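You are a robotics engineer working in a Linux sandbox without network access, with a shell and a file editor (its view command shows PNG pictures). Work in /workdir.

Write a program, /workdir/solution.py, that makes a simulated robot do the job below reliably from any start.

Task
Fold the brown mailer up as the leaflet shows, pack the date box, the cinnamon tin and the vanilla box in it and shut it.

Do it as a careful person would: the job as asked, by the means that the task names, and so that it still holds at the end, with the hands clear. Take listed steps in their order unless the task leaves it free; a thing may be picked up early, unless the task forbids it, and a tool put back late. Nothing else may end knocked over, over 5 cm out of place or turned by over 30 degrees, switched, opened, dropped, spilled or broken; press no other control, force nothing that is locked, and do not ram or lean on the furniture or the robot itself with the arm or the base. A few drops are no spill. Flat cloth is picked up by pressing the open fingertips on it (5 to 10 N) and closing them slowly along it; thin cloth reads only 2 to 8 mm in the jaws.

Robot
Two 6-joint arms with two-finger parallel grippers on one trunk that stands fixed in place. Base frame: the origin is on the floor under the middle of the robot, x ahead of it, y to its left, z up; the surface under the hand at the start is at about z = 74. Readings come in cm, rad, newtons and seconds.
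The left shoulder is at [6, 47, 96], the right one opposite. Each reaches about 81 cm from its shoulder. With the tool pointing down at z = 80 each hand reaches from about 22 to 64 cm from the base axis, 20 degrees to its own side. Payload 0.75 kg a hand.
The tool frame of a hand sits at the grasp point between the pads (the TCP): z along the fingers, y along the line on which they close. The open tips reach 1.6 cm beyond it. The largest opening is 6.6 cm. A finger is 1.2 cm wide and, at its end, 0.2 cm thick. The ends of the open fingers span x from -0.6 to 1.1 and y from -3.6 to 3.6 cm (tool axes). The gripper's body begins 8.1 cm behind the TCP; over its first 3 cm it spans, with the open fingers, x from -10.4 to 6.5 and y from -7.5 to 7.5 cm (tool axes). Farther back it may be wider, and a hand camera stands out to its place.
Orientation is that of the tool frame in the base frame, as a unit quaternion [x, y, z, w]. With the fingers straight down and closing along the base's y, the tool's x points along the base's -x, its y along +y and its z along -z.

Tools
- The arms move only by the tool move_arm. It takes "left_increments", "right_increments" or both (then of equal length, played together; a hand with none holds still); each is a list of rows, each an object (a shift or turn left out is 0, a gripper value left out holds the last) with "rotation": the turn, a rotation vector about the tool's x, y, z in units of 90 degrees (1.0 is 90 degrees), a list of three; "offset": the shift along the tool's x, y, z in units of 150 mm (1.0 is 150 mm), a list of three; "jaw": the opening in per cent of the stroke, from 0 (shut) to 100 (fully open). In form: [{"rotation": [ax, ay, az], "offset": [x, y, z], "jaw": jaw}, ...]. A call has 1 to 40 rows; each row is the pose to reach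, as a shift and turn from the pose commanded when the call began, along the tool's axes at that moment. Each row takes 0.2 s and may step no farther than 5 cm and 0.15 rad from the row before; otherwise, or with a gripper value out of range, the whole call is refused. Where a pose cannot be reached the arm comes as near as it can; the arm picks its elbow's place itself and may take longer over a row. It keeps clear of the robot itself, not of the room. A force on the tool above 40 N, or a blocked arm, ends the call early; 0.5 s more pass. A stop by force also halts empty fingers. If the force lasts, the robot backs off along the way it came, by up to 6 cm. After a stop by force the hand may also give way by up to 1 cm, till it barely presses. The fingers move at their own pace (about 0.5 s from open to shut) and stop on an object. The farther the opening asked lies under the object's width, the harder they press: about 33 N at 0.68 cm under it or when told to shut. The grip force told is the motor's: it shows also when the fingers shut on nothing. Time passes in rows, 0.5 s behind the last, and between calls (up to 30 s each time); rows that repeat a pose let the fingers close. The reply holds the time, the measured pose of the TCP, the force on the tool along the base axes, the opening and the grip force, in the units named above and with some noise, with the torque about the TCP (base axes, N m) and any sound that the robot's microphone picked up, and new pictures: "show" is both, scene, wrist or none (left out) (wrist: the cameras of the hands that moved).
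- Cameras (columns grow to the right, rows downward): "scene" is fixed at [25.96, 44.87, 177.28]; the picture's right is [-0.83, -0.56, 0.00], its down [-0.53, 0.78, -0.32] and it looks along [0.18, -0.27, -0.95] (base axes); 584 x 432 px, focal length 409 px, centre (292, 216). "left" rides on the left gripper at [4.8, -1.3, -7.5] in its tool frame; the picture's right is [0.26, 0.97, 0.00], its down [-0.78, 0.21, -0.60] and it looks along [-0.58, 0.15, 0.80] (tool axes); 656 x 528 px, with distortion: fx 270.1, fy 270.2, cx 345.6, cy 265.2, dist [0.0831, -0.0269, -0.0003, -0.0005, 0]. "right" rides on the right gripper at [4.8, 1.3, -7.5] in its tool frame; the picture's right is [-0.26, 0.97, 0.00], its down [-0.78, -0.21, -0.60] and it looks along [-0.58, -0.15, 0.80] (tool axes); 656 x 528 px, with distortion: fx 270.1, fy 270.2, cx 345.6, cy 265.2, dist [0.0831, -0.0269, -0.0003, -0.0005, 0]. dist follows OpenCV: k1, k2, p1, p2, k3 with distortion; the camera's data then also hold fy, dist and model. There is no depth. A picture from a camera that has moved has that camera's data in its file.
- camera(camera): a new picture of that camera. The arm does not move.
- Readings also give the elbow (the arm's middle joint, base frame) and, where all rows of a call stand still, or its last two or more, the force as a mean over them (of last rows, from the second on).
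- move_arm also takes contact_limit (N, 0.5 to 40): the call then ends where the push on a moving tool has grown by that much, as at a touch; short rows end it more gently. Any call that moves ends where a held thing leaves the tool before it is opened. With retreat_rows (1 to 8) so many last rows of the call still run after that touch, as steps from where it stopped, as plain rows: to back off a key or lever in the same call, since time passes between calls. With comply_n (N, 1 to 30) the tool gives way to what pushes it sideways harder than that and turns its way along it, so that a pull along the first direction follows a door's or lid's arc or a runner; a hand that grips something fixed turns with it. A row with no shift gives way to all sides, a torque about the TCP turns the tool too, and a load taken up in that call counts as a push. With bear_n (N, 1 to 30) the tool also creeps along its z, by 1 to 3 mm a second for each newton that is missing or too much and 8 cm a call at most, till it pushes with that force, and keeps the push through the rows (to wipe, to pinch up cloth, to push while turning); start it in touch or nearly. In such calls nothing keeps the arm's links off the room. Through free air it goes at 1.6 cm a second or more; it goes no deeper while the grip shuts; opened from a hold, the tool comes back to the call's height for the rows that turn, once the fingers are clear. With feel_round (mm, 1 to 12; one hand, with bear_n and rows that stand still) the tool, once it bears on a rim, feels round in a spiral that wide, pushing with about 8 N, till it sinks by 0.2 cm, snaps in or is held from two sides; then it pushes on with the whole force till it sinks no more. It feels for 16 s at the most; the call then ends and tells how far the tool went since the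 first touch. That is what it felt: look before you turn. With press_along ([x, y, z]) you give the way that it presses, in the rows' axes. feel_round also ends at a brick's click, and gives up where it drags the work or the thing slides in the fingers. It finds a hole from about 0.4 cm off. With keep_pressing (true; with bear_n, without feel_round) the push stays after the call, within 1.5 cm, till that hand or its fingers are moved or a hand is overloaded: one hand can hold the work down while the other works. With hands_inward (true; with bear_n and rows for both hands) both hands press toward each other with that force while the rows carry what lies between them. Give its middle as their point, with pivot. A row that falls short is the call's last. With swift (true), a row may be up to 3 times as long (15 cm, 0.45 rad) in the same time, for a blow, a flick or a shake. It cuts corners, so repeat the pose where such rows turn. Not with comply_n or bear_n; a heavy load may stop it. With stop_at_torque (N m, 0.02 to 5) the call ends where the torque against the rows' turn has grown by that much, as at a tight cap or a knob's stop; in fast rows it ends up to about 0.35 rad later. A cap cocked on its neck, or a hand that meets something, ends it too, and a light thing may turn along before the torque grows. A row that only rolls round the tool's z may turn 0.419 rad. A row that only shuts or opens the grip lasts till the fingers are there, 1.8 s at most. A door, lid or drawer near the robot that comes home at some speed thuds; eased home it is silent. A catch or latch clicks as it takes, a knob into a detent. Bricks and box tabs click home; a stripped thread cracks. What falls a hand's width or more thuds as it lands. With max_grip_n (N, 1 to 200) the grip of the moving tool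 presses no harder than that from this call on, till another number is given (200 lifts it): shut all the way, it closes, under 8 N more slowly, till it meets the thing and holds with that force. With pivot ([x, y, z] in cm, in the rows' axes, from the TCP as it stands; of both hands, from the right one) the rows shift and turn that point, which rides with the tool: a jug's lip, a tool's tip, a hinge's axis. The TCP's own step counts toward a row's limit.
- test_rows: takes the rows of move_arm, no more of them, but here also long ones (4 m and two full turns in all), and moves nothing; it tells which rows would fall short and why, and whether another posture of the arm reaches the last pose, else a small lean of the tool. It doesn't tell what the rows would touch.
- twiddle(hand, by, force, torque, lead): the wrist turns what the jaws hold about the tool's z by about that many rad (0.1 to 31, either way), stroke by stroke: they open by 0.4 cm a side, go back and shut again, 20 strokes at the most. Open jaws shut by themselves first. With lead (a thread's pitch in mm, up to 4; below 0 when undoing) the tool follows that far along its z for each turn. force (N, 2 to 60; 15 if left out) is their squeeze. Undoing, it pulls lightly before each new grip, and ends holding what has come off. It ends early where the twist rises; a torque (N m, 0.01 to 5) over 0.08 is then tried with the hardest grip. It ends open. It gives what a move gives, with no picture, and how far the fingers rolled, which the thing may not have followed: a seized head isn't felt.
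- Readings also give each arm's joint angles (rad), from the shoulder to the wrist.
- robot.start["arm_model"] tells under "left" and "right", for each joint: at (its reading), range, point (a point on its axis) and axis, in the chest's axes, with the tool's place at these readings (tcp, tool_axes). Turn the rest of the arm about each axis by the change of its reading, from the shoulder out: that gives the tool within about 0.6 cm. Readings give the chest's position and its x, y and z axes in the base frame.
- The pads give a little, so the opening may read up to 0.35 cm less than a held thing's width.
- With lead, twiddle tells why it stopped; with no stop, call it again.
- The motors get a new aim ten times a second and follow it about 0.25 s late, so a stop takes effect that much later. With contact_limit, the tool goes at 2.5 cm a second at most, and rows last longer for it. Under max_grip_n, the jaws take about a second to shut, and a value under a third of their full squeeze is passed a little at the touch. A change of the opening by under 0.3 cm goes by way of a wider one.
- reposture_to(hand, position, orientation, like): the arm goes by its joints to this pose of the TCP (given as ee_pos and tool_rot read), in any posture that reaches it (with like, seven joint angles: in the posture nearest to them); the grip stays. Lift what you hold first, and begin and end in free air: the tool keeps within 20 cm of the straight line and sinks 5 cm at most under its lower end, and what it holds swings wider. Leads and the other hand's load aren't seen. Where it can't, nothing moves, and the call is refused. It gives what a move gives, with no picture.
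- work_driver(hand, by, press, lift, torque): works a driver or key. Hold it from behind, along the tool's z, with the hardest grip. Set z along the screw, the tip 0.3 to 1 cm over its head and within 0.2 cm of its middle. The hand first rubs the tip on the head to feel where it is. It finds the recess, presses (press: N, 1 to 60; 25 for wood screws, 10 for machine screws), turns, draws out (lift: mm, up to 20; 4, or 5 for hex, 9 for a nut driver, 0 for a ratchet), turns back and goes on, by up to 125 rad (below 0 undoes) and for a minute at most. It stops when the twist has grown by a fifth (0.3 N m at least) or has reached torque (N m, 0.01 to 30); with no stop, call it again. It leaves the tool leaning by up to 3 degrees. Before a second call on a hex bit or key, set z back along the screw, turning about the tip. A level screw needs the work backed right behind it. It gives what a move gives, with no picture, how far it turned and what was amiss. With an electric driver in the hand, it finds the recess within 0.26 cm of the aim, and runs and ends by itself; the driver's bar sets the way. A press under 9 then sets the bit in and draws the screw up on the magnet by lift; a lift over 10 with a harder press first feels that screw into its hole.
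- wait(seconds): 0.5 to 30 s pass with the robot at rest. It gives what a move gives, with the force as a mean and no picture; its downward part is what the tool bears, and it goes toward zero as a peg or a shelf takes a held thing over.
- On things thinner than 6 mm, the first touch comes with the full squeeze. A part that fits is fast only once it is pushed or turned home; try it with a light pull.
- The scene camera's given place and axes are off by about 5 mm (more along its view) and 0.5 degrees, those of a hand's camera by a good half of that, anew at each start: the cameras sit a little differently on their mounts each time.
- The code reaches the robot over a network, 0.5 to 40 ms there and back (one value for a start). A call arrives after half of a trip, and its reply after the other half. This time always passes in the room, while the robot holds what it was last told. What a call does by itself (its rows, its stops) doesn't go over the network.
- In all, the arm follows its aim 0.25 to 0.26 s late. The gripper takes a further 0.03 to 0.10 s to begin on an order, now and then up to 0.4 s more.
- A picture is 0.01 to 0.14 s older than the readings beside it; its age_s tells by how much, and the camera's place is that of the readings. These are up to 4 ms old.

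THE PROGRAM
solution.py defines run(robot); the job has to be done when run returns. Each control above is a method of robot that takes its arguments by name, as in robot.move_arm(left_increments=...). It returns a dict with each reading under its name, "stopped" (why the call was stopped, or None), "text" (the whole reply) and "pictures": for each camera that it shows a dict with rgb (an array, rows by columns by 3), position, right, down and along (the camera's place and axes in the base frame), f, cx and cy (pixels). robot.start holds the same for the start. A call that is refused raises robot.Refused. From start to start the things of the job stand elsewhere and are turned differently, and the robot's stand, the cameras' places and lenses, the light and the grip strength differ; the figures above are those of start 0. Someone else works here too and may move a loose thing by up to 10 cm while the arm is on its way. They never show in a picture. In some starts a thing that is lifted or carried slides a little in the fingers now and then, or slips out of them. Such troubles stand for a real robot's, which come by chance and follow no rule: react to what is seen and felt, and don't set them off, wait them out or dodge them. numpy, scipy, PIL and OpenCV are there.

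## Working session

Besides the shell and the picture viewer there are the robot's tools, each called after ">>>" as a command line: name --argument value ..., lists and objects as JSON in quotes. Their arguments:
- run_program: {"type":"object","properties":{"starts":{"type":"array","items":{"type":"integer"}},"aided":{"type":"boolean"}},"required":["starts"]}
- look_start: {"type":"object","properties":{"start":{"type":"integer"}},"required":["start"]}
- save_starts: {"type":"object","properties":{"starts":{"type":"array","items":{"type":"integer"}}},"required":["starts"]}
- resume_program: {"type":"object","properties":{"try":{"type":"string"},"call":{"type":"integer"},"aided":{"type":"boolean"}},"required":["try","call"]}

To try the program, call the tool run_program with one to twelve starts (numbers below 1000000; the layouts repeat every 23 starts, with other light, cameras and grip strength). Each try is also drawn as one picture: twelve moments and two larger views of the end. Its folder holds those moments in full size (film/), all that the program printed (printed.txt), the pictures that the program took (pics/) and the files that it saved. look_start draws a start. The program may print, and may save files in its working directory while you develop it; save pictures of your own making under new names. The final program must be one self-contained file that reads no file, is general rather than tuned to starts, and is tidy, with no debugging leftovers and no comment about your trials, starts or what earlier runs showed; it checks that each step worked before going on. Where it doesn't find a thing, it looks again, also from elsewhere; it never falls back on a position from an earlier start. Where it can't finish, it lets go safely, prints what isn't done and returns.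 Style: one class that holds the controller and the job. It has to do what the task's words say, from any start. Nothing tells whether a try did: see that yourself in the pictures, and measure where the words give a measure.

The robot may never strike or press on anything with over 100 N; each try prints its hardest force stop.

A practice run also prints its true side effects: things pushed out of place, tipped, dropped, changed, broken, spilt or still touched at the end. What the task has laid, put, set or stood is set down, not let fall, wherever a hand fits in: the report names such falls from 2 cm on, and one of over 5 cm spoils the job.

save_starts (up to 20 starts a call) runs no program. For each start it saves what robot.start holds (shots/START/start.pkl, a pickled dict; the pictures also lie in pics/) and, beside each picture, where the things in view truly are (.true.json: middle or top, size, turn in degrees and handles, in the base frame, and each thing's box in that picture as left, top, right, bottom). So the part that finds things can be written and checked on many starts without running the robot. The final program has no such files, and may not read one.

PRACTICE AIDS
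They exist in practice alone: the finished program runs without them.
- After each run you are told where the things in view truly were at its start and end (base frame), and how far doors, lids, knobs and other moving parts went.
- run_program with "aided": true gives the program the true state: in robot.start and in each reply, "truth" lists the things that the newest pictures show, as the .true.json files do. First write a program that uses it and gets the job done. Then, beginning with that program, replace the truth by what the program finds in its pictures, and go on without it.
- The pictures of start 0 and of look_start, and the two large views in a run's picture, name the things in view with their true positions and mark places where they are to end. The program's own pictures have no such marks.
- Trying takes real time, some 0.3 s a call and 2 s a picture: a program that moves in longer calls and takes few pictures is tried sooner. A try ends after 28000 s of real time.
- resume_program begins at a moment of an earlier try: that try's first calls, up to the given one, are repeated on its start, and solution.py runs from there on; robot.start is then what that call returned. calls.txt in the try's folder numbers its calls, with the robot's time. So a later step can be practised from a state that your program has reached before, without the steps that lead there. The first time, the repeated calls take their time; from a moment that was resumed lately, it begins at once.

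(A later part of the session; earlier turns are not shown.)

```bash
cd /workdir; cat src/p4_track.py src/p5_fold.py
```

```text
    # ------------------------------------------------------------------------------ following the folding

    @staticmethod
    def colours(view):
        """Hue (higher for card than for wood), warmth and brightness of a picture."""
        red, green, blue = np.moveaxis(view["log"], -1, 0)
        return 0.7 * (green - blue) - (red - green), red - blue, green

    def learn_tints(self, view):
        """Notes the colours of the flat blank and of the table around it."""
        points, normals = self.blank_edges()
        card, wood = (np.median([sample(image, project(view, place(self.box, points + out * normals)))
                                 for image in self.colours(view)], axis=1) for out in (-1.2, 1.5))
        self.tints = (*card, max(card[0] - wood[0], 0.04))

    def cues(self, view):
        """Two images of double size: how much each pixel is like card, and like an edge. Both are 0 on the arms."""
        (hue, warmth, light), (card_hue, card_warmth, card_light, contrast) = self.colours(view), self.tints
        grey = (warmth < card_warmth - 0.22) & (light < card_light) | (light < card_light - 1.5)
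        free = 1 - cv2.dilate(grey.astype(np.float32), cv2.getStructuringElement(cv2.MORPH_ELLIPSE, (5, 5)))
        card = np.minimum.reduce([1.2 + 2 * (hue - card_hue) / contrast, 3 - np.abs(warmth - card_warmth - 0.1) / 0.12,
                                  3 - (hue - card_hue) / 0.05])
        shade = np.log(cv2.GaussianBlur(view["rgb"].astype(np.float32).mean(2), (0, 0), 0.5) + 4)
        steepness = np.log(np.hypot(*np.gradient(shade)) + 0.015)
        edge = cv2.GaussianBlur(steepness, (0, 0), 0.8) - cv2.GaussianBlur(steepness, (0, 0), 3.0)
        return [cv2.resize(image * free, None, fx=2, fy=2) for image in (np.clip(card, -1, 1), edge)]

    @staticmethod
    def drawing(view, box, folds):
        """The mailer in a picture of double size, with 1 on its faces and 2 on its edges, and where that part lies."""
        frames = panel_frames(folds)
        shapes = [place(box @ frames[name], corners) for name, corners in PANEL_CORNERS.items()]
        shapes.sort(key=lambda shape: shape[:, 2].min() + shape[:, 2].max())
        pixels = 2 * project(view, np.vstack(shapes)) + 0.5
        size = 2 * np.array(view["rgb"].shape[1::-1])
        low, high = np.clip(pixels.min(0) - 3, 0, size - 1).astype(int), np.clip(pixels.max(0) + 4, 1, size).astype(int)
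        canvas = np.zeros((high - low)[::-1], np.uint8)
        for outline in np.split(np.int32(16 * (pixels - low) + 0.5), np.cumsum([len(shape) for shape in shapes])[:-1]):
            cv2.fillConvexPoly(canvas, outline, 1, shift=4)
            cv2.polylines(canvas, [outline], True, 2, 2, shift=4)
        return canvas, np.s_[low[1]:high[1], low[0]:high[0]]

    def likeness(self, view, cues, box, folds):
        canvas, part = self.drawing(view, box, folds)
        return 0.25 * cues[0][part][canvas > 0].sum() + cues[1][part][canvas == 2].sum()

    def fit_mailer(self, view, creases=(), aloft=False):
        """The mailer's state as a view has it. The named creases may stand at any angle, and a loose back wall may
        have given a little. A mailer that no hand holds may have been moved; one that is aloft may be tilted."""
        cues = self.cues(view)
        names = [name for name in PANELS if name in creases or name == "back" and not (self.lies_flat(name) or self.fixed(name))]
        start = self.box if aloft else on_table(*footing(self.box))
        if not self.held:
            changes = itertools.product(range(-12, 13, 3), range(-12, 13, 3), np.radians(range(-24, 25, 12)))
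            start = max((on_table(*footing(start) + change) for change in changes),
                        key=lambda box: self.likeness(view, (cues[0], cues[1] / 4), box, self.folds))
        usual = np.array([0, 0, 0, 0, 0] + [self.folds[name] for name in names])
        spread = np.array([1, 1, 4, 8 * aloft, 4 * aloft] + [6 if name in creases else 2 for name in names])

        def state(values):
            box = shift((*values[:2], 0)) @ start @ turn(UP, values[2]) @ nudge(np.r_[0, 0, 0, np.radians(values[3:5]), 0])
            box = shift((TABLE - place(box, PANEL_CORNERS["floor"] * (1, 1, 0))[:, 2].min()) * UP) @ box
            return box, {**self.folds, **dict(zip(names, values[5:]))}

        def corners(values):
            box, frames = state(values)[0], panel_frames(state(values)[1])
            return project(view, np.vstack([place(box @ frames[name], PANEL_CORNERS[name]) for name in PANELS])).ravel()

        def best_of(trials, blur):
            blurred = cues[0], edges[blur]
            return max(trials, key=lambda trial: self.likeness(view, blurred, *state(trial))
                       - 12 * np.log1p(((trial - usual) / (spread + 1e-9)) ** 2).sum())

        rounds = ((5, 6), (3, 3), (1.5, 1.5), (0.7, 0.7), (0.1, 0.3))
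        edges = {blur: cv2.GaussianBlur(cues[1], (0, 0), blur) * (1 + blur / 3) for blur, _ in rounds}
        values, units = usual, np.diag(spread)[spread > 0]
        for blur, step in rounds:
            for name in creases if 0.5 < blur < 5 else ():
                chosen = np.arange(len(usual)) == 5 + names.index(name)
                angles = np.arange(*crease_range(name), 3.0)
                values = best_of([values, *(np.where(chosen, angle, values) for angle in angles)], blur)
            effects = np.array([corners(values + 0.01 * way) - corners(values) for way in units]) / 0.01
            evened = np.linalg.inv(effects @ effects.T + 8 * np.eye(len(units)))
            for mix in np.vstack([np.eye(len(units)), evened / np.diag(evened)[:, None]]):
                stride = min(step / np.abs(mix @ effects).max(), 1) * mix @ units
                values = best_of(values + np.outer((0, 1, -1, 2, -2), stride), blur)
        box, folds = state(values)
        canvas, part = self.drawing(view, box, folds)
        require((cues[0][part][canvas > 0] > 0).mean() > 0.3, "the mailer is not to be seen")
        return dict(folds, box=box)

    def fixed(self, name):
        """Whether locked walls hold a crease."""
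        if name in ("floor", "front", "back"):
            return name == "floor" or len(self.locked) == 2
        return name.split()[0] in self.locked and not name.endswith("wing")

    def observe(self, *creases, aloft=False):
        """Looks how the mailer stands. A pinched panel is mostly hidden, but it lies between the pads."""
        self.assume(self.fit_mailer(self.look("scene"), creases, aloft))
        for hand, name in self.held.items():
            if not self.fixed(name):
                *closing, normal = self.panel(name)[:3, :3].T @ self.here(hand)[:3, 1]
                self.folds[name] -= np.degrees(np.arctan(np.dot(closing, PANELS[name][2]) / normal))

    # ---------------------------------------------------------------------------------------- the goods

    @staticmethod
    def patches(view, image, height, low=(15, -58), high=(67, 45), cell=0.15):
        """The outlines (x, y) of the patches where an image is positive, laid on a plane at this height."""
        x, y = np.meshgrid(*(np.arange(a, b, cell) for a, b in zip(low, high)))
        mask = np.uint8(sample(image, project(view, np.stack([x, y, np.full_like(x, height)], -1))) > 0)
        mask = cv2.morphologyEx(mask, cv2.MORPH_CLOSE, np.ones((3, 3)))
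        mask = cv2.morphologyEx(mask, cv2.MORPH_OPEN, np.ones((2, 2)))
        return [np.float32(outline[:, 0] * cell + low) for outline in cv2.findContours(mask, cv2.RETR_EXTERNAL, cv2.CHAIN_APPROX_NONE)[0]]

    def whiteness(self, view):
        """An image that is positive where a view is white."""
        _, warmth, light = self.colours(view)
        return np.minimum(self.tints[1] - 0.15 - warmth, light - self.tints[2] + 0.15)

    @staticmethod
    def good_colour(view, name):
        """An image that is positive where a view has a good's colour: orange, red or purple."""
        red, green, blue = np.moveaxis(view["log"], -1, 0)
        redness, yellowness, lit = red - green, green - blue, view["log"].max(2) - np.percentile(red, 95)
        return np.minimum.reduce({
            "date box": [redness - 0.28 - np.maximum(np.abs(redness - yellowness) - 0.15, 0), lit + 0.9],
            "cinnamon tin": [redness - 0.1 - 1.5 * np.abs(yellowness - 0.03), lit + 1.6],
            "vanilla box": [redness + 0.05, -yellowness - 0.1, lit + 2.0]}[name])

    def find_good(self, view, name, foot):
        """The pose of a good that stands at this height and is wholly in view, or None."""
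        colour, (length, width, height) = self.good_colour(view, name), GOODS[name]
        for least in (0, 0.05, 0.1, 0.16):
            for outline in sorted(self.patches(view, colour - least, foot + height / 2), key=cv2.contourArea)[:-9:-1]:
                middle, sides, angle = cv2.minAreaRect(outline)
                if (-0.8 < max(sides) - length < 2 and -0.6 < min(sides) - width < 2
                        and cv2.contourArea(cv2.convexHull(outline)) > 0.85 * np.prod(sides)):
                    return shift((foot - TABLE) * UP) @ on_table(*middle, np.radians(angle + 90 * (sides[1] > sides[0])))
        return None

    def fit_good(self, name, frame, spread):
        """Refines a good's pose, by about these shifts and turns, in a picture from the right hand.
        Returns it, or None if the good isn't there."""
        view = self.look("right")
        mask = np.uint8(self.good_colour(view, name) > 0.12)
        outlines = cv2.findContours(cv2.morphologyEx(mask, cv2.MORPH_OPEN, np.ones((3, 3))), cv2.RETR_EXTERNAL, cv2.CHAIN_APPROX_SIMPLE)[0]
        cue = np.where(view["rgb"].max(2) < 45, 0, -1).astype(np.float32)
        for outline in outlines:
            if cv2.contourArea(outline) > 150:
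                cv2.fillConvexPoly(cue, cv2.convexHull(outline), 1)

        def covered(trial):
            outline = cv2.convexHull(np.int32(project(view, place(trial, good_points(name))) / 2))
            return cue[::2, ::2][cv2.fillConvexPoly(np.zeros_like(mask[::2, ::2]), outline, 1) > 0]

        ways = np.diag(spread)[np.array(spread) > 0]
        ways = [*ways, *(a + sign * b for a, b in itertools.combinations(ways, 2) for sign in (1, -1))]
        for step, way in itertools.product((1, 0.5, 0.5, 0.25, 0.12), ways):
            frame = max((frame @ nudge(k * step * way) for k in (0, 1, -1)), key=lambda trial: covered(trial).sum())
        seen = covered(frame)
        return frame if (seen > 0).sum() > max(3 * (seen < 0).sum(), 200) else None

    def find_goods(self):
        """Finds the white board and the goods that are still to be packed, on it or beside it."""
        view = self.look("scene")
        patches = self.patches(view, self.whiteness(view), TABLE + BOARD)
        require(patches, "the goods' board is not to be seen")
        board = cv2.boxPoints(cv2.minAreaRect(max(patches, key=cv2.contourArea)))
        self.goods = {}
        for name, foot in itertools.product(GOODS, (TABLE + BOARD, TABLE)):
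            spot = None if name in self.packed or name in self.goods else self.find_good(view, name, foot)
            if spot is not None and (cv2.pointPolygonTest(board, tuple(spot[:2, 3]), False) > 0) == (foot > TABLE):
                self.goods[name] = spot
        rim = np.vstack([np.c_[board, np.zeros(4)], along_edges([*board, board[0]], 2)[0]])
        points = [np.linspace(rim, rim.mean(0), 6).reshape(-1, 3) + (TABLE + BOARD) * UP, rim + (TABLE + 0.15) * UP]
        points += [place(spot, good_points(name)) for name, spot in self.goods.items()]
        self.clutter = np.vstack([balls(np.vstack(points)), self.fixtures])

    def find_fixtures(self, view):
        """Finds the white things that stand beyond the blank and to its left, such as a basket and the leaflet."""
        outlines = self.patches(view, self.whiteness(view), TABLE + BASKET, (44, 20), (76, 68), 0.3)
        rims = [outline[::7] for outline in outlines if cv2.arcLength(outline, True) > 25]
        self.fixtures = np.array([(*spot, TABLE + BASKET - depth, 2.0) for rim in rims for spot in rim
                                  for depth in (0, 3, 6)]).reshape(-1, 4)

    # ---------------------------------------------------------------------------------------- holding down

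    def felt(self, hand):
        return np.array(self.reply[f"{hand}_wrist_force"])

    def bear(self, hand, force):
        """Presses down until the tool feels this force."""
        for _ in range(12):
            missing = force - self.felt(hand)[2]
            if abs(missing) < 1 + force / 10:
                return
            self.move(hand, push=self.push[hand] - np.clip(0.6 * missing, -10, 6) * UP, hold=1)

    def touch_down(self, hand, plan, force):
        """Lowers the fingertips along a plan's first steps on to what lies there, and presses on it."""
        self.move(hand, jaw=STROKE)
        self.travel(hand, plan["chain"][0])
        self.confirm()
        self.move(hand, plan["path"][1])
        self.move(hand, shift(0.05 * UP) @ plan["path"][2], step=0.5, hold=1)
        self.bear(hand, force)

    def give_way(self, hand, tip=TIP):
        """Takes the place where a fingertip has got to as the aim."""
        gap = place(self.here(hand), tip) - place(self.aimed(hand), tip)
        self.steer(hand, self.track(hand, self.aim[hand], [shift(gap) @ self.aimed(hand)])[-1], False)

    def lift_off(self, hand):
        """Takes the pressing fingertips off."""
        self.move(hand)
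        self.move(hand, shift(6 * UP) @ self.aimed(hand))

    def lies_flat(self, name):
        return name is None or abs(self.folds[name]) < 12 and self.lies_flat(PANELS[name][0])

    def press_plans(self, hand, spots, tilts=(0, 9, 18, 27, 36, 45)):
        """Ways to set the open fingertips on spots (u, v) of panels that lie flat, the most upright first."""
        for tilt, spot, swerve, roll in itertools.product(tilts, spots, (0, 20, -20, 40, -40), (0, 180)):
            point = place(self.box, (*spot, CARD))
            heading, corner = self.bearing(hand, point) + swerve, TIP + (0.5 - roll / 180, 0, 0)
            yield {"steps": [(tool(point + height * UP, heading, tilt, roll, corner), STROKE, {}) for height in (6, 1, 0)],
                   "touch": [name for name in PANELS if self.lies_flat(name)]}

    def drag_plans(self, states):
        """Ways to slide the mailer through states with the left fingertips pressed on it. It turns the better the
        longer their way is."""
        spots = [spot for name, spot in PRESS_SPOTS.items() if self.lies_flat(name)]
        spots.sort(key=lambda spot: -np.linalg.norm((states[-1]["box"] - self.box) @ (*spot, 0, 1)))
        for spot in spots:
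            for plan in self.press_plans("left", [spot], (36, 27, 45, 18, 9)):
                grip = np.linalg.inv(self.box) @ plan["steps"][-1][0]
                yield dict(plan, steps=plan["steps"] + [(state["box"] @ grip, STROKE, state) for state in states])

    def swept(self, hand, plan):
        """All the room that a hand and the mailer take up during a plan."""
        parts = [part for q, (_, jaw, _) in zip(plan["chain"], plan["steps"]) for part in self.arm_points(hand, q, jaw)]
        return np.vstack(parts + [self.card_points(state, self.moved_by(state)) for _, _, state in plan["steps"]])

    @staticmethod
    def moved_by(state):
        """The panels that move with these creases."""
        names = []
        for name, (parent, *_) in PANELS.items():
            if name in state or parent in names:
                names.append(name)
        return names

    # ---------------------------------------------------------------------------------------- ploughing

    def plough_plans(self, name, contacts):
        """Ways to lift a flat panel by pushing the rear fingertip against its edge: friction carries it.
        A contact is a point of the edge and the heading of the push, both on the blank."""
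        for (u, v, heading), tilt, roll in itertools.product(contacts, (15, 5), (90, -90)):
            tip, along = TIP - (0, np.sign(roll) * STROKE / 2, 0), about_z(np.radians(heading))[:, 0]
            facing = self.box @ tool((0, 0, 0), heading, tilt, roll)
            states = [{name: angle} for angle in (0, 0, 0, *range(0, 43, 7))]
            points = [place(self.box, (u, v, height) - 0.7 * along) for height in (4.5, 0.9, 0.05)]
            points += [place(self.panel(name, state), (u, v, 0.1)) for state in states[3:]]
            yield {"steps": [(pose(facing[:3, :3], point) @ shift(-tip), STROKE, state)
                             for point, state in zip(points, states)],
                   "touch": [name], "tip": tip, "spots": list(self.spots_along((u, v), along[:2])),
                   "ways": [self.panel(name, state)[:3, :3] @ along for state in states[3:]]}

    def spots_along(self, start, way):
        """Spots well inside flat panels on a line over the blank, the farthest first."""
        flat = [np.float32(PANELS[name][3]) for name in PANELS if self.lies_flat(name)]
        for distance in range(48, 17, -3):
            spot = start + distance * way
            if all(any(cv2.pointPolygonTest(shape, tuple(spot + gap), True) > -0.4 for shape in flat)
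                   for gap in ((0, 0), (3, 0), (0, 3), (-3, 0), (0, -3))):
                yield spot

    def plough(self, hand, plan, force):
        """Follows a plough plan while the other hand holds the blank. Returns the angle that the panel will keep."""
        path, tip, ways = plan["path"], plan["tip"], plan["ways"]
        self.touch_down(hand, plan, 4)
        down, angle = self.push[hand][2] + 2, 0.0
        for _ in range(8):
            self.give_way(hand, tip)
            self.move(hand, push=7 * ways[0] + down * UP, hold=1)
            if (place(self.here(hand), tip) - place(path[3], tip)) @ ways[0] > 1.8:
                self.move(hand, shift(-2 * ways[0] + UP / 2) @ path[2], step=1.5)
                return RAISED_EAR
            if -self.felt(hand) @ ways[0] > max(self.felt(hand)[2], 0) + 3.5:
                break
            down += np.clip(0.5 * (self.felt(hand)[2] - 2), -1.5, 5)
        push = force
        self.move(hand, push=push * ways[0] + (down + 1) * UP, hold=1)
        self.give_way(hand, tip)
        offset = shift(place(self.aimed(hand), tip) - place(path[3], tip))
        for waypoint, way in zip(path[4:], ways[1:]):
            push = min(push + 0.6 * (force + self.felt(hand) @ way), force + 8)
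            self.move(hand, offset @ waypoint, push=push * way, step=0.3)
            if -self.felt(hand) @ way < 6:
                break
            angle = np.degrees(np.arcsin(np.clip((place(self.here(hand), tip)[2] - TABLE) / 5.75, 0, 1))) - 19
        else:
            self.move(hand, push=(0, 0, 0), step=1.0)
        self.move(hand, shift(-2.5 * ways[0] + UP) @ self.aimed(hand), step=1.5)
        return angle

    # ------------------------------------------------------------------------------ scooping and pinching

    @staticmethod
    def pinch_pose(point, heading, roll):
        """The tool's pose on the blank's drawing when it pinches the card with its fingertips at a point."""
        return tool((*point, CARD / 2), heading, 90, roll)

    def scoop_steps(self, name, pinch, depth, state):
        """Slips the lower finger under a panel's raised edge and lifts the panel till it lies along the finger."""
        under = self.panel(name, state) @ shift((STROKE - CARD) / 2 * UP) @ pinch
        tip = TIP - (0, np.sign(under[2, 1]) * STROKE / 2, 0)
        edge = place(self.panel(name) @ pinch, TIP - (0, 0, depth))
        edge[2] = max(edge[2] - 1.45, TABLE + 0.45)
        inward = unit(under[:3, 2] * (1, 1, 0))
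        points = [edge - 3.5 * inward + 5 * UP, edge - 1.8 * inward, edge + 0.9 * inward]
        return [(pose(under[:3, :3], point) @ shift(-tip), STROKE, {}) for point in points] + [(under, STROKE, state)]

    def held_steps(self, name, pinch, states):
        return [(self.panel(name, state) @ pinch, 0, state) for state in states]

    def ear_plans(self, then=()):
        """Ways to scoop up the left back ear and to pinch it, and then to take it through states."""
        for angle, entry, skew in itertools.product((45, 55), (10, 0, -15, -30), (33, 27)):
            first = self.pinch_pose((-15.75, 10.2 + entry / 25) + 2.9 * about_z(np.radians(-entry))[:2, 0], -entry, -90)
            pinch = self.pinch_pose((-12.6, 11.1), -skew, -90)
            steps = self.scoop_steps(EAR, first, 2.9, {EAR: angle}) + self.scoop_steps(EAR, pinch, 2.9, {EAR: angle})[-1:]
            yield {"steps": steps + self.held_steps(EAR, pinch, [{EAR: angle}]), "touch": [EAR, "back"],
                   "later": [self.panel(EAR, state) @ pinch for state in then]}

    def scoop_plan(self, then=()):
        with self.imagining({EAR: max(self.folds[EAR], 17 * self.lies_flat("back"))}):
            return self.feasible("left", self.ear_plans(then), 0.6)

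    def plan_ear(self, scooping):
        """Plans for holding the blank down and for lifting its left back ear, to go with a plan for scooping it."""
        contacts = [(-15.75, 11.7, -heading) for heading in (18, 26, 34, 42)] + [(-14.6, 12.4, -58), (-15.75, 9.2, 0)]
        scoop = self.swept("left", scooping)
        with self.imagining({EAR: 0, "back": 0}):
            for plough in self.vetted("left", self.plough_plans(EAR, contacts), self.clutter):
                room = np.vstack([self.clutter, scoop, self.swept("left", plough)])
                for holding in self.vetted("right", self.press_plans("right", plough["spots"]), room, 1.2):
                    return holding, plough
        return None
```

```bash
cd /workdir; cat src/p6_work.py
```

```text
    # ------------------------------------------------------------------------------ pinching and pushing

    def pinch_plans(self, name, spots, headings, then=(), opening=5.0, rolls=(90, -90)):
        """Ways to take a panel that stands free between the fingers, and then to take it through states."""
        for heading, spot, roll in itertools.product(headings, spots, rolls):
            pinch = self.pinch_pose(spot, heading, roll)
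            there = self.panel(name) @ pinch
            steps = [(there @ shift((0, 0, -back)), opening, {}) for back in (7, 3.5, 0)]
            yield {"steps": steps + self.held_steps(name, pinch, [{}, *then]), "touch": self.neighbours(name)}

    def neighbours(self, name):
        """A panel and those that go on from it in its plane."""
        return [name] + [other for other, (parent, *_) in PANELS.items() if parent == name and abs(self.folds[other]) < 30
                         or other == PANELS[name][0] and abs(self.folds[name]) < 30]

    def holding_steps(self, hand, name, states):
        """The steps that take the panel which a hand holds through states."""
        return self.held_steps(name, np.linalg.inv(self.panel(name)) @ self.aimed(hand), states)

    def against(self, name, state, frame, jaw, face=-1):
        """The tool's pose, shifted till the fingers just touch a panel's outer face (or, with 1, its inner one)."""
        panel, half = self.panel(name, state), FINE_FINGER[0] + (0, jaw / 2, 0)
        points = place(np.linalg.inv(panel) @ frame, np.vstack([half, half * (1, -1, 1)]))
        gap = (face * (points[over_panel(name, points), 2] - CARD / 2)).min(initial=9) - CARD / 2
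        return shift(-face * gap * panel[:3, 2]) @ frame

    def push_plans(self, name, spots, states, facings, force, off=1.5, also=(), jaw=0):
        """Ways to take a panel through states with the fingertips on its outer face, on one spot or on one for each
        state. Facings are the tool's heading, tilt and roll in the mailer's frame, evenly spread over the states."""
        states = [dict(state, push=force * (k > 0) * self.panel(name, state)[:3, 2]) for k, state in enumerate(states)]
        spots = np.broadcast_to(spots, (len(states), 2))
        for course in facings:
            course = [np.interp(np.linspace(0, 1, len(states)), np.linspace(0, 1, len(part)), part) for part in zip(*course)]
            frames = [pose((self.box @ tool((0, 0, 0), *facing))[:3, :3], place(self.panel(name, state), (*spot, 0)))
                      for state, spot, *facing in zip(states, spots, *course)]
            steps = [(self.against(name, state, frame @ shift(-TIP), jaw), jaw, state) for frame, state in zip(frames, states)]
            near = shift(-off * self.panel(name, states[0])[:3, 2]) @ steps[0][0]
            yield {"steps": [(near @ shift((0, 0, -5)), jaw, {}), (near, jaw, {})] + steps, "touch": [name, *also]}

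    def ear_push_plans(self, side, wall):
        """Ways to push an ear in, well past a right angle."""
        ear, sign = f"{side} {wall} ear", 1 if wall == "back" else -1
        inward, toward = 90 + 90 * SIDE[side], -SIDE[side] * sign
        last, tilts, rolls = (30, (50, 40), (180, 90)) if sign > 0 else (15, (35,), (90, -90))
        facings = [((inward - toward * 10, tilt, roll), (inward + toward * last, tilt, roll))
                   for tilt in tilts for roll in rolls]
        states = [{ear: angle} for angle in np.linspace(self.folds[ear], 149, 9)]
        return self.push_plans(ear, (14.6 * SIDE[side], 10.2 * sign), states, facings, 2.0)

    def righting_plans(self):
        """Ways to push the back wall upright by the root of the left wing."""
        states = [{"back": angle} for angle in np.linspace(self.folds["back"], 98, 5)]
        facings = [[facing] for facing in itertools.product((-40, -55), (50, 35, 65), (180, 90, 0))]
        return self.push_plans("left wing", (-10.8, 18.5), states, facings, 1.0, also=["lid"])

    def roll_plans(self, side):
        """Ways to stand a side's outer wall up, to roll its inner wall over and to squeeze the two together."""
        sign, (outer, top, inner) = SIDE[side], (f"{side} {name}" for name in ("outer", "top", "inner"))
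        rolled = (self.folds[top] + self.folds[inner]) / 2
        states = [{outer: angle} for angle in np.linspace(self.folds[outer], 90, 5)]
        states += [{outer: 90, top: angle, inner: angle} for angle in (*np.linspace(rolled, 70, 8)[1:], 80, 90)]
        for v, skew, roll in itertools.product((-1, -2, 0), (0, 12, 24), (90, -90)):
            steps = []
            for k, state in enumerate(states):
                wall = self.panel(outer, state)
                spot = place(self.panel(inner, state), (22.8 * sign, v, 0))
                across = place(np.linalg.inv(wall), spot)[2]
                roll_angle = state.get(top, rolled)
                jaw = min(STROKE * min(k / 4 + (rolled > 15), 1), across + np.interp(roll_angle, (45, 55, 80), (9, 1.5, 0)))
                facing = wall @ self.pinch_pose((0, 0), 90 + sign * (90 - skew), roll)
                lead = TIP + (0, np.sign(facing[:3, 1] @ wall[:3, 2]) * jaw / 2, 0)
                frame = pose(facing[:3, :3], spot) @ shift(-lead)
                if roll_angle < 30:
                    frame = self.against(inner, state, frame, jaw)
                steps.append((frame, jaw, dict(state, push=2.5 * (roll_angle < 70) * self.panel(inner, state)[:3, 2])))
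            near = shift(-1.5 * self.panel(inner)[:3, 2]) @ steps[0][0]
            yield {"steps": [(frame, steps[0][1], {}) for frame in (near @ shift((0, 0, -5)), near)] + steps,
                   "touch": [outer, top, inner, f"{side} front ear", f"{side} back ear"]}

    def flap_plans(self, side):
        """Ways to scoop up a side's flap and to raise it."""
        sign, outer, inner = SIDE[side], f"{side} outer", f"{side} inner"
        for angle, entry, roll in itertools.product((45, 55), (0, 15, -15), (90, -90)):
            pinch = self.pinch_pose((22.5 * sign, -2.5), 90 + 90 * sign + entry, roll)
            under = shift((STROKE - CARD) / 2 * UP) @ pinch
            steps = self.scoop_steps(inner, pinch, 3.0, {outer: angle})[:3]
            tip = TIP - (0, np.sign(steps[0][0][2, 1]) * STROKE / 2, 0)
            for raised in np.arange(5, 86, 10):
                frame = self.panel(inner, {outer: max(raised, angle)}) @ under
                spot = place(self.panel(inner, {outer: raised}), (sign * np.interp(raised, (0, angle), (24.3, 22.5)), -2.5, 0))
                steps.append((pose(frame[:3, :3], spot) @ shift(-tip), STROKE, {outer: raised}))
            yield {"steps": steps, "touch": [outer, f"{side} top", inner]}

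    @staticmethod
    def creased(angle):
        """The back wall folded forward, with its ears bent out of the side walls' way."""
        ears = np.interp(angle, (100, 150), (0, -55))
        return {"back": angle, "left back ear": ears, "right back ear": ears}

    def ramp_plans(self):
        """Ways to hold the right fingers where the right back ear comes down on them and is bent back."""
        ear, last = "right back ear", self.creased(CREASE)
        for tilt, heading, roll in itertools.product((60, 55, 64), (180, 165, 195), (180, 0)):
            facing = self.box @ tool((0, 0, 0), heading, tilt, roll)
            frame = pose(facing[:3, :3], place(self.panel(ear, last), (13.3, 10.4, CARD))) @ shift(-TIP)
            frame = self.against(ear, last, frame, 0, 1)
            steps = [(frame, 0, self.creased(angle)) for angle in np.linspace(90, CREASE, 12)]
            yield {"steps": [(frame @ shift((0, 0, -6)), 0, {})] + steps, "touch": [ear, "right outer"]}

    def wall_plans(self, side):
        """Ways to take a side's double wall between the fingers, from above."""
        for roll, tilt in itertools.product((180, 0) if side == "right" else (180,), (0, 8, -8, 16)):
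            grip = self.box @ tool((9.98 * SIDE[side], -1, 3.6), 90, tilt, roll)
            yield {"steps": [(grip @ shift((0, 0, -back)), jaw, {}) for back, jaw in ((8.5, 4), (4.5, 4), (0, 4), (0, 0))],
                   "touch": [f"{side} {name}" for name in SIDE_PANELS if name != "wing"]}

    def berths(self, name):
        """Where a good's foot may be set down in the mailer. The hand fits in only with its fingers closing along
        the mailer, so the wide goods lie across; the long one lies along on top, and is leaned to get it there."""
        length, width, _ = GOODS[name]
        height = CARD + sum(GOODS[other][2] for other in self.packed)
        if length < 11:
            spots = [shift((0, 0.3 + part * (11.2 - length), height)) @ turn(UP, 90) for part in (0, -0.2, -0.45, 0.2)]
        else:
            spots = [shift((u, v, height)) @ turn((1, 0, 0), 20, (0, -width / 2, 0)) for u in (0, 0.5, -0.5) for v in (0, -0.5, 0.5)]
        return [self.box @ spot @ turn(UP, flip) for spot in spots for flip in (0, 180)]

    def setting_plans(self, name, in_hand):
        """Ways to set a good down in the mailer, given its pose in the tool's frame."""
        for berth in self.berths(name):
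            setting = berth @ np.linalg.inv(in_hand)
            over = shift((TABLE + 10 - berth[2, 3]) * UP) @ setting
            way = shift(-7 * self.box[:3, 1]) @ over, over, shift(UP) @ setting, setting
            yield {"steps": [(frame, GOODS[name][1] + 0.6, {}) for frame in way]}

    def taking_plans(self, name):
        """Ways to take a good from where it lies, in a grip with which it can be set down in the mailer."""
        length, width, _ = GOODS[name]
        for tilt, ahead in ((25, 0.9), (25, 0), (30, 0.9), (20, 0)) if length < 11 else ((0, 0), (12, 0), (24, 0)):
            grip = tool((ahead, 0, 0.55), 0, tilt, 180)
            if next(self.vetted("right", self.setting_plans(name, np.linalg.inv(grip)), margin=0.1), None):
                for flip in (0, 180):
                    taking = self.goods[name] @ turn(UP, flip) @ grip
                    yield {"steps": [(shift(rise * UP) @ taking, min(width + 2.4, STROKE), {}) for rise in (8.5, 2.5, 0)],
                           "in hand": np.linalg.inv(grip)}

    def closing_states(self):
        """The flap is bent in first; then the lid comes down, with the flap just behind the front wall."""
        states = [{"lid": lid, "flap": flap} for lid, flap in np.linspace((self.folds["lid"], self.folds["flap"]), (7, 106), 5)]
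        states += [{"lid": angle, "flap": np.interp(angle, (7, 50, 56, 66), (106, 112, 112, 108))}
                   for angle in (*np.linspace(7, 50, 7)[1:], 55, 60, 66)]
        return states + [{"lid": angle, "flap": 180 - angle} for angle in (74, 82, 90)]

    def lid_plans(self):
        """Ways to push the lid shut."""
        facings = [((heading, 70, roll), (heading, 20, roll)) for heading in (-90, -80, -100) for roll in (180, 0)]
        return self.push_plans("lid", (0, 22.5), self.closing_states()[4:], facings, 2.0, 2.5, also=["flap"], jaw=5)

    def tuck_plans(self):
        """Ways to bend the flap down with a level finger laid over its edge, to keep it bent with the fingertip and to
        guide it down behind the front wall."""
        states = self.closing_states()[:14]
        slopes = np.radians([min(state["lid"] + state["flap"], 100) for state in states])
        spots = np.c_[np.zeros(14), 32.2 - 2.1 * np.sin(slopes) + 0.8 * np.cos(slopes) - np.r_[np.zeros(12), 0.5, 1.1]]
        tilts = np.array([88, 88, 88, 88, 88, 84, 80, 76] + [72] * 6)
        for heading, roll, less in itertools.product((85, 70), (0, 180), (0, 8)):
            facings = np.c_[np.full(14, heading), tilts - less, np.full(14, roll)]
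            yield from self.push_plans("flap", spots, states, [facings], 2.0)
```

```bash
cd /workdir; sed -n 1,300p src/p7_job.py
```

```text
    # --------------------------------------------------------------------------- taking hold, letting go

    def begin(self, hand, plans, margin=0.8, things=None):
        """Goes to the start of the first plan that the arm can follow, and returns its further steps."""
        for plan in self.vetted(hand, plans, things, margin):
            self.move(hand, jaw=plan["steps"][0][1])
            self.travel(hand, plan["chain"][0])
            self.confirm()
            return plan["steps"][1:]
        raise RuntimeError(f"the {hand} hand cannot get to its work")

    def confirm(self):
        """Makes sure that a mailer which no hand holds still stands where it was seen."""
        if not self.held:
            seen = self.fit_mailer(self.look("scene"))["box"]
            require(apart(seen, self.box) < 1.1, "the mailer has been moved")

    def grip(self, hand, name):
        """Checks that a panel is between the shut fingers."""
        self.held[hand] = name
        require(self.reply[f"{hand}_width"] > 0.08, f"the {name} is not in the {hand} hand")

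    def pinch(self, hand, name, plans, margin=0.8, things=None):
        """Pinches a panel by the first plan that the arm can follow, and returns the plan's further steps."""
        steps = self.begin(hand, plans, margin, things)
        self.follow(hand, steps[:2], step=1.5)
        self.follow(hand, steps[2:3], hold=4)
        self.grip(hand, name)
        return steps[3:]

    def withdraw(self, hand):
        """Draws the fingers straight back, or up where the arm cannot go so far."""
        for back, rise in ((7, 0), (6, 2), (5, 0), (4, 4), (2, 6), (0, 6)):
            goal = shift(rise * UP) @ self.aimed(hand) @ shift((0, 0, -back))
            if self.leeway(self.track(hand, self.aim[hand], [goal], 1.5)[1:]) > -0.03:
                self.move(hand, goal, step=1.5)
                return

    def let_go(self, hand, opening=4):
        """Opens a pinch, draws the fingers off and takes the hand aside."""
        self.move(hand)
        self.move(hand, jaw=opening, hold=1)
        self.held.pop(hand, None)
        self.withdraw(hand)
        self.park(hand)

    def sites(self, station, folds, usable):
        """Places at a station or beside it, the nearest first, where the mailer has room and is usable."""
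        for aside in ASIDE:
            x, y, heading = np.add(station, aside)
            box = on_table(x, y, np.radians(heading))
            with self.imagining(dict(folds, box=box)):
                fit = self.card_gap({}) > 1.5 and usable()
            if fit:
                yield box

    def routes(self, station, folds={}, usable=lambda: True):
        """Clear ways for the mailer to slide to a station while creases go to these angles."""
        start, least = footing(self.box), min(self.card_gap({}) - 0.2, 1.0)
        for site in itertools.islice(self.sites(station, folds, usable), 12):
            way = footing(site) - start
            way[2] = (way[2] + np.pi) % (2 * np.pi) - np.pi
            for spin, bow in itertools.product((way[2], way[2] - np.sign(way[2]) * 2 * np.pi), BOWS):
                parts = np.linspace(0, 1, int(max(np.linalg.norm(way[:2]) / 3, abs(spin) / 0.15, 7 * bool(folds))) + 2)[1:]
                states = [{"box": on_table(*start + part * np.r_[way[:2], spin] + abs(np.sin(np.pi * part)) ** 0.6 * np.r_[bow, 0]),
                           **{name: np.interp(part, (0, 1), (self.folds[name], angle)) for name, angle in folds.items()}}
                          for part in parts]
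                if abs(spin) < 4 and all(self.card_gap(state) > least for state in states):
                    yield states

    def carry(self, hand, station, **terms):
        """Slides the mailer to a station by the panel that a hand holds."""
        name = self.held[hand]
        plans = ({"steps": self.holding_steps(hand, name, states), "from": self.aim[hand], "avoid": [],
                  "touch": [name, "floor", "lid", "flap"]} for states in self.routes(station, **terms))
        plan = next(self.vetted(hand, plans, margin=0.3), None)
        require(plan, "the mailer has no clear way")
        self.follow(hand, plan["steps"], step=1.5, hold=1)
        self.grip(hand, name)
        self.stands[station] = self.box

    def stands_at(self, station, within=2.0):
        return station in self.stands and apart(self.box, self.stands[station]) < within

    def fetch(self, station, plan_work):
        """Drags the mailer toward a station until there is a plan for some work on it, and returns that plan."""
        for _ in range(4):
            work = plan_work()
            if work:
                return work
            routes = itertools.islice(self.routes(station, usable=plan_work), 3)
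            plan = next(self.vetted("left", (plan for states in routes for plan in self.drag_plans(states))), None)
            require(plan, "the mailer cannot be dragged")
            self.touch_down("left", plan, 10)
            down = self.push["left"]
            self.follow("left", [(frame, jaw, dict(state, push=down)) for frame, jaw, state in plan["steps"][3:]], step=0.8, hold=2)
            self.lift_off("left")
            self.park("left")
            self.observe()
        raise RuntimeError("the mailer is out of reach")

    def hold_front(self, hand):
        """Pinches the front wall and holds it upright, with the mailer pressed on the table."""
        spots, headings = ([(-4, -11), (0, -11)], (60, 50, 70)) if hand == "right" else ([(0, -11), (3, -11)], (90, 110, 70))
        if hand not in self.held:
            self.pinch(hand, "front", self.pinch_plans("front", spots, headings))
        self.follow(hand, self.holding_steps(hand, "front", [{"front": 90.5, "push": -13 * UP}]), step=0.5, hold=1)
        self.observe()

    def bring_to(self, station):
        """Has the left hand take a mailer with a finished side to a station, unless it stands there."""
        if not self.stands_at(station):
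            if "right" in self.locked:
                self.hold_front("left")
            else:
                self.pinch("left", "left outer", self.wall_plans("left"), -0.5)
            if "right" in self.held:
                self.let_go("right")
            self.carry("left", station)
            self.let_go("left")
            self.observe(*(name for name in ("front", "back", "right front ear", "right back ear") if not self.fixed(name)))

    # ------------------------------------------------------------------------- the back and front walls

    def creasing_states(self):
        """The states through which the back wall is raised and creased, if the mailer has a clear way."""
        with self.imagining({EAR: 45}):
            route = next(self.routes(CREASING, {"back": 90, EAR: 0}), None)
        return route and route + [dict(route[-1], **self.creased(angle)) for angle in (120, 150, CREASE)]

    def plan_lifting(self):
        """Plans for holding the blank down and for ploughing its ear up, if all that follows is within reach."""
        states = self.creasing_states()
        scooping = states and self.scoop_plan(states)
        return scooping and (self.plan_ear(scooping) if self.lies_flat("back") else (None, None))

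    def scoop_ear(self):
        """Gets the left back ear off the table and between the left fingers."""
        holding, plough = self.fetch(LIFTING if self.lies_flat("back") else FIRST_SIDE, self.plan_lifting)
        if holding:
            self.touch_down("right", holding, 26)
            self.held["right"] = "floor"
            self.observe()
            for _ in range(3):
                if self.folds[EAR] < RAISED_EAR:
                    self.folds[EAR] = max(self.folds[EAR], self.plough("left", plough, 18))
                    self.note("left", "ploughed %.0f" % self.folds[EAR])
            self.observe()
        steps = self.begin("left", self.ear_plans(self.creasing_states() or ()), 0.5, self.clutter)
        self.follow("left", steps[:1], step=1.5)
        self.follow("left", steps[1:4], step=0.8)
        self.follow("left", steps[4:], step=0.7, hold=2)
        if holding:
            self.lift_off("right")
            del self.held["right"]
            self.park("right")
        if self.reply["left_width"] < 0.08:
            self.folds[EAR] = 0
        self.grip("left", EAR)

    def pinch_ear(self, spot, headings, usable=lambda: True):
        """Pinches the left ear of a back wall that stands, at a place where the mailer is usable."""
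        def plan():
            return usable() and next(self.vetted("left", self.pinch_plans(EAR, [spot], headings, rolls=[-90]), margin=0.3), None)

        self.pinch("left", EAR, [self.fetch(FIRST_SIDE, plan)], 0.3)

    def crease_back(self):
        """Folds the back wall nearly on to the floor, so that it springs back to upright."""
        if self.folds["back"] < 55:
            self.scoop_ear()
        else:
            self.pinch_ear((-12.1, 11.1), (-33, -40))
        self.carry("left", CREASING, folds={"back": 90, EAR: min(self.folds[EAR] + 12, 0)})
        self.observe("back", aloft=True)
        flat = on_table(*footing(self.box))
        states = [dict(self.creased(angle), box=flat) for angle in (*range(90, 151, 10), 158, 164, 170, CREASE)]
        for state in states:
            force = np.interp(state["back"], (90, CREASE), (5, 15))
            state["push"] = force * (self.panel("back", state)[:3, 2] if state["back"] > 125 else -UP)
            state[EAR] = np.interp(state["back"], (100, 150), (self.folds[EAR], -55))
        steps = self.holding_steps("left", EAR, states)
        self.follow("left", steps[:1], step=0.8)
        ramp = self.begin("right", self.ramp_plans())
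        self.move("right", ramp[0][0], step=1.5, hold=1)
        self.follow("left", steps[1:8], step=0.8)
        for step in steps[8:]:
            if self.felt("left")[2] < 27:
                self.follow("left", [step], step=0.8, hold=1)
        self.bear("left", 33)
        self.note("left", "creased %.0f" % self.folds["back"])
        self.robot.wait(seconds=14)
        self.follow("left", [(frame, jaw, dict(state, push=-3 * UP)) for frame, jaw, state in steps[7::-1]], step=1, hold=1)
        self.withdraw("right")
        self.park("right")
        self.grip("left", EAR)
        self.folds["right back ear"] = -40
        self.observe("back", aloft=True)
        self.carry("left", FIRST_SIDE, folds={EAR: -3}, usable=self.can_rock)
        self.let_go("left")
        self.folds[EAR] = -12
        self.observe("back", EAR, "right back ear")
        require(self.folds["back"] > 78, "the back wall is not up")

    def can_rock(self):
        """Whether the right hand could get at the front wall if the mailer were rocked back where it stands."""
        with self.imagining({"box": rocked(self.box, 44), "back": 72, "right back ear": -15}):
            fit = self.card_gap({}) > 0.5 and self.feasible("right", self.front_plans(), 0.6)
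        return fit and self.card_gap({}) > 0.5

    def rock_back(self):
        """Takes the mailer by its ear, in a grip that keeps clear of the wing, and rocks it back so that its front
        rises. The ear is turned in first, or it would catch behind the side flap."""
        if self.folds["back"] < 60:
            self.crease_back()
        self.pinch_ear((-12.2, 10.3), (-25, -20, -30), self.can_rock)
        self.follow("left", self.holding_steps("left", EAR, [{EAR: 16}]), step=0.5, hold=1)
        self.observe(aloft=True)
        flat = on_table(*footing(self.box))
        states = [{"box": rocked(flat, angle), EAR: np.interp(angle, (0, 55), (16, 33))} for angle in range(11, 67, 11)]
        self.follow("left", self.holding_steps("left", EAR, states), step=1.5, hold=1)
        self.assume({"box": rocked(self.box, -19), "back": self.folds["back"] - 19, "right back ear": -15})
        self.observe("back", aloft=True)
        require(self.box[2, 1] < -0.45, "the mailer's front does not rise")

    def settling(self, front):
        """The states through which a mailer that is rocked back comes to lie flat, with its front wall at an angle."""
        flat = on_table(*place(self.box, (0, 6.15, 0))[:2], footing(self.box)[2]) @ shift((0, -6.15, 0))
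        boxes = between(self.box, flat, 99, max(np.arccos(min(self.box[2, 2], 1)), 0.01) / 5.99) + [flat] * 5
        return [{"front": angle, "box": box} for angle, box in zip(np.linspace(self.folds["front"], front, 7)[1:], boxes)]

    def front_plans(self):
        """Ways to pinch the front wall by its right end, and to stand it up on a mailer that lies flat."""
        return self.pinch_plans("front", [(8.2, -10.9)], (135, 125, 145), self.settling(91), STROKE)

    def raise_front(self):
        """Has the right hand stand the front wall up and hold it."""
        if self.folds["front"] < 30 or abs(self.folds[EAR]) < 30 and not self.feasible("right", self.front_plans(), 0.4):
            self.rock_back()
        else:
            self.fetch(FIRST_SIDE, lambda: self.feasible("right", self.front_plans(), 0.4))
        steps = self.pinch("right", "front", self.front_plans(), 0.4, self.clutter)
        if "left" in self.held:
            self.let_go("left")
            self.folds[EAR] = 5
        self.follow("right", steps, step=1.5, hold=1)
        self.observe("back", EAR, "right back ear")

    # ------------------------------------------------------------------------------------ the side walls

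    def fold_ear(self, side, wall):
        """Creases an ear so far that it springs back to a right angle."""
        ear = f"{side} {wall} ear"
        steps = self.begin("left", self.ear_push_plans(side, wall), -1.0)
        self.follow("left", steps, step=1.2, hold=1)
        self.robot.wait(seconds=12)
        self.follow("left", [(frame, jaw, {ear: state[ear]}) for frame, jaw, state in steps[-2:3:-1]], step=1.5)
        self.withdraw("left")
        self.park("left")
        self.folds[ear] = 90
        self.observe(ear)
        require(self.folds[ear] > 75, f"the {ear} is not in")

    def raise_flap(self, side):
        """Has the right hand lift the mailer, slips a left finger under a side's flap and creases it upward."""
        outer, resting, holding = f"{side} outer", dict(self.folds, box=self.box), self.aimed("right")
        self.move("right", shift(3.5 * UP) @ holding, step=1, hold=1)
        self.assume({"box": rocked(self.box, 11), "front": self.folds["front"] - 8})
        self.observe(aloft=True)
        steps = self.begin("left", self.flap_plans(side), 0)
        self.follow("left", steps[:1], step=1.5)
        self.follow("left", steps[1:4], step=0.8, hold=1)
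        self.move("right", holding, push=-15 * UP, step=1, hold=1)
        self.assume(resting)
        steps = next(self.vetted("left", self.flap_plans(side), margin=-1))["steps"]
        self.follow("left", steps[5:], step=1, hold=1)
        self.robot.wait(seconds=6)
        self.follow("left", steps[-2:5:-1], step=1.5)
        self.withdraw("left")
        self.park("left")
        self.folds[outer] = 42
        self.observe(outer)
        require(self.folds[outer] > 25, f"the {side} flap is not raised")

    def heard(self, sound):
        return sum(line.count(sound) for line in self.reply["text"].splitlines() if line.startswith("heard"))

    def roll_side(self, side):
        """Rolls a side's inner wall over the ears and works its tabs into their slots."""
        sign, creases = SIDE[side], [f"{side} {name}" for name in ("outer", "top", "inner")]
        if self.folds[creases[1]] + self.folds[creases[2]] < 155:
            steps = self.begin("left", self.roll_plans(side), -0.5)
            self.follow("left", steps[:6], step=1.2)
            self.follow("left", steps[6:13], step=0.8, hold=1)
        else:
            self.follow("left", self.begin("left", self.wall_plans(side), -0.5)[:1])
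        upright = self.aimed("left")[:3, :3]
        inward = np.sign(upright[:, 1] @ self.box[:3, 0]) * -sign
```

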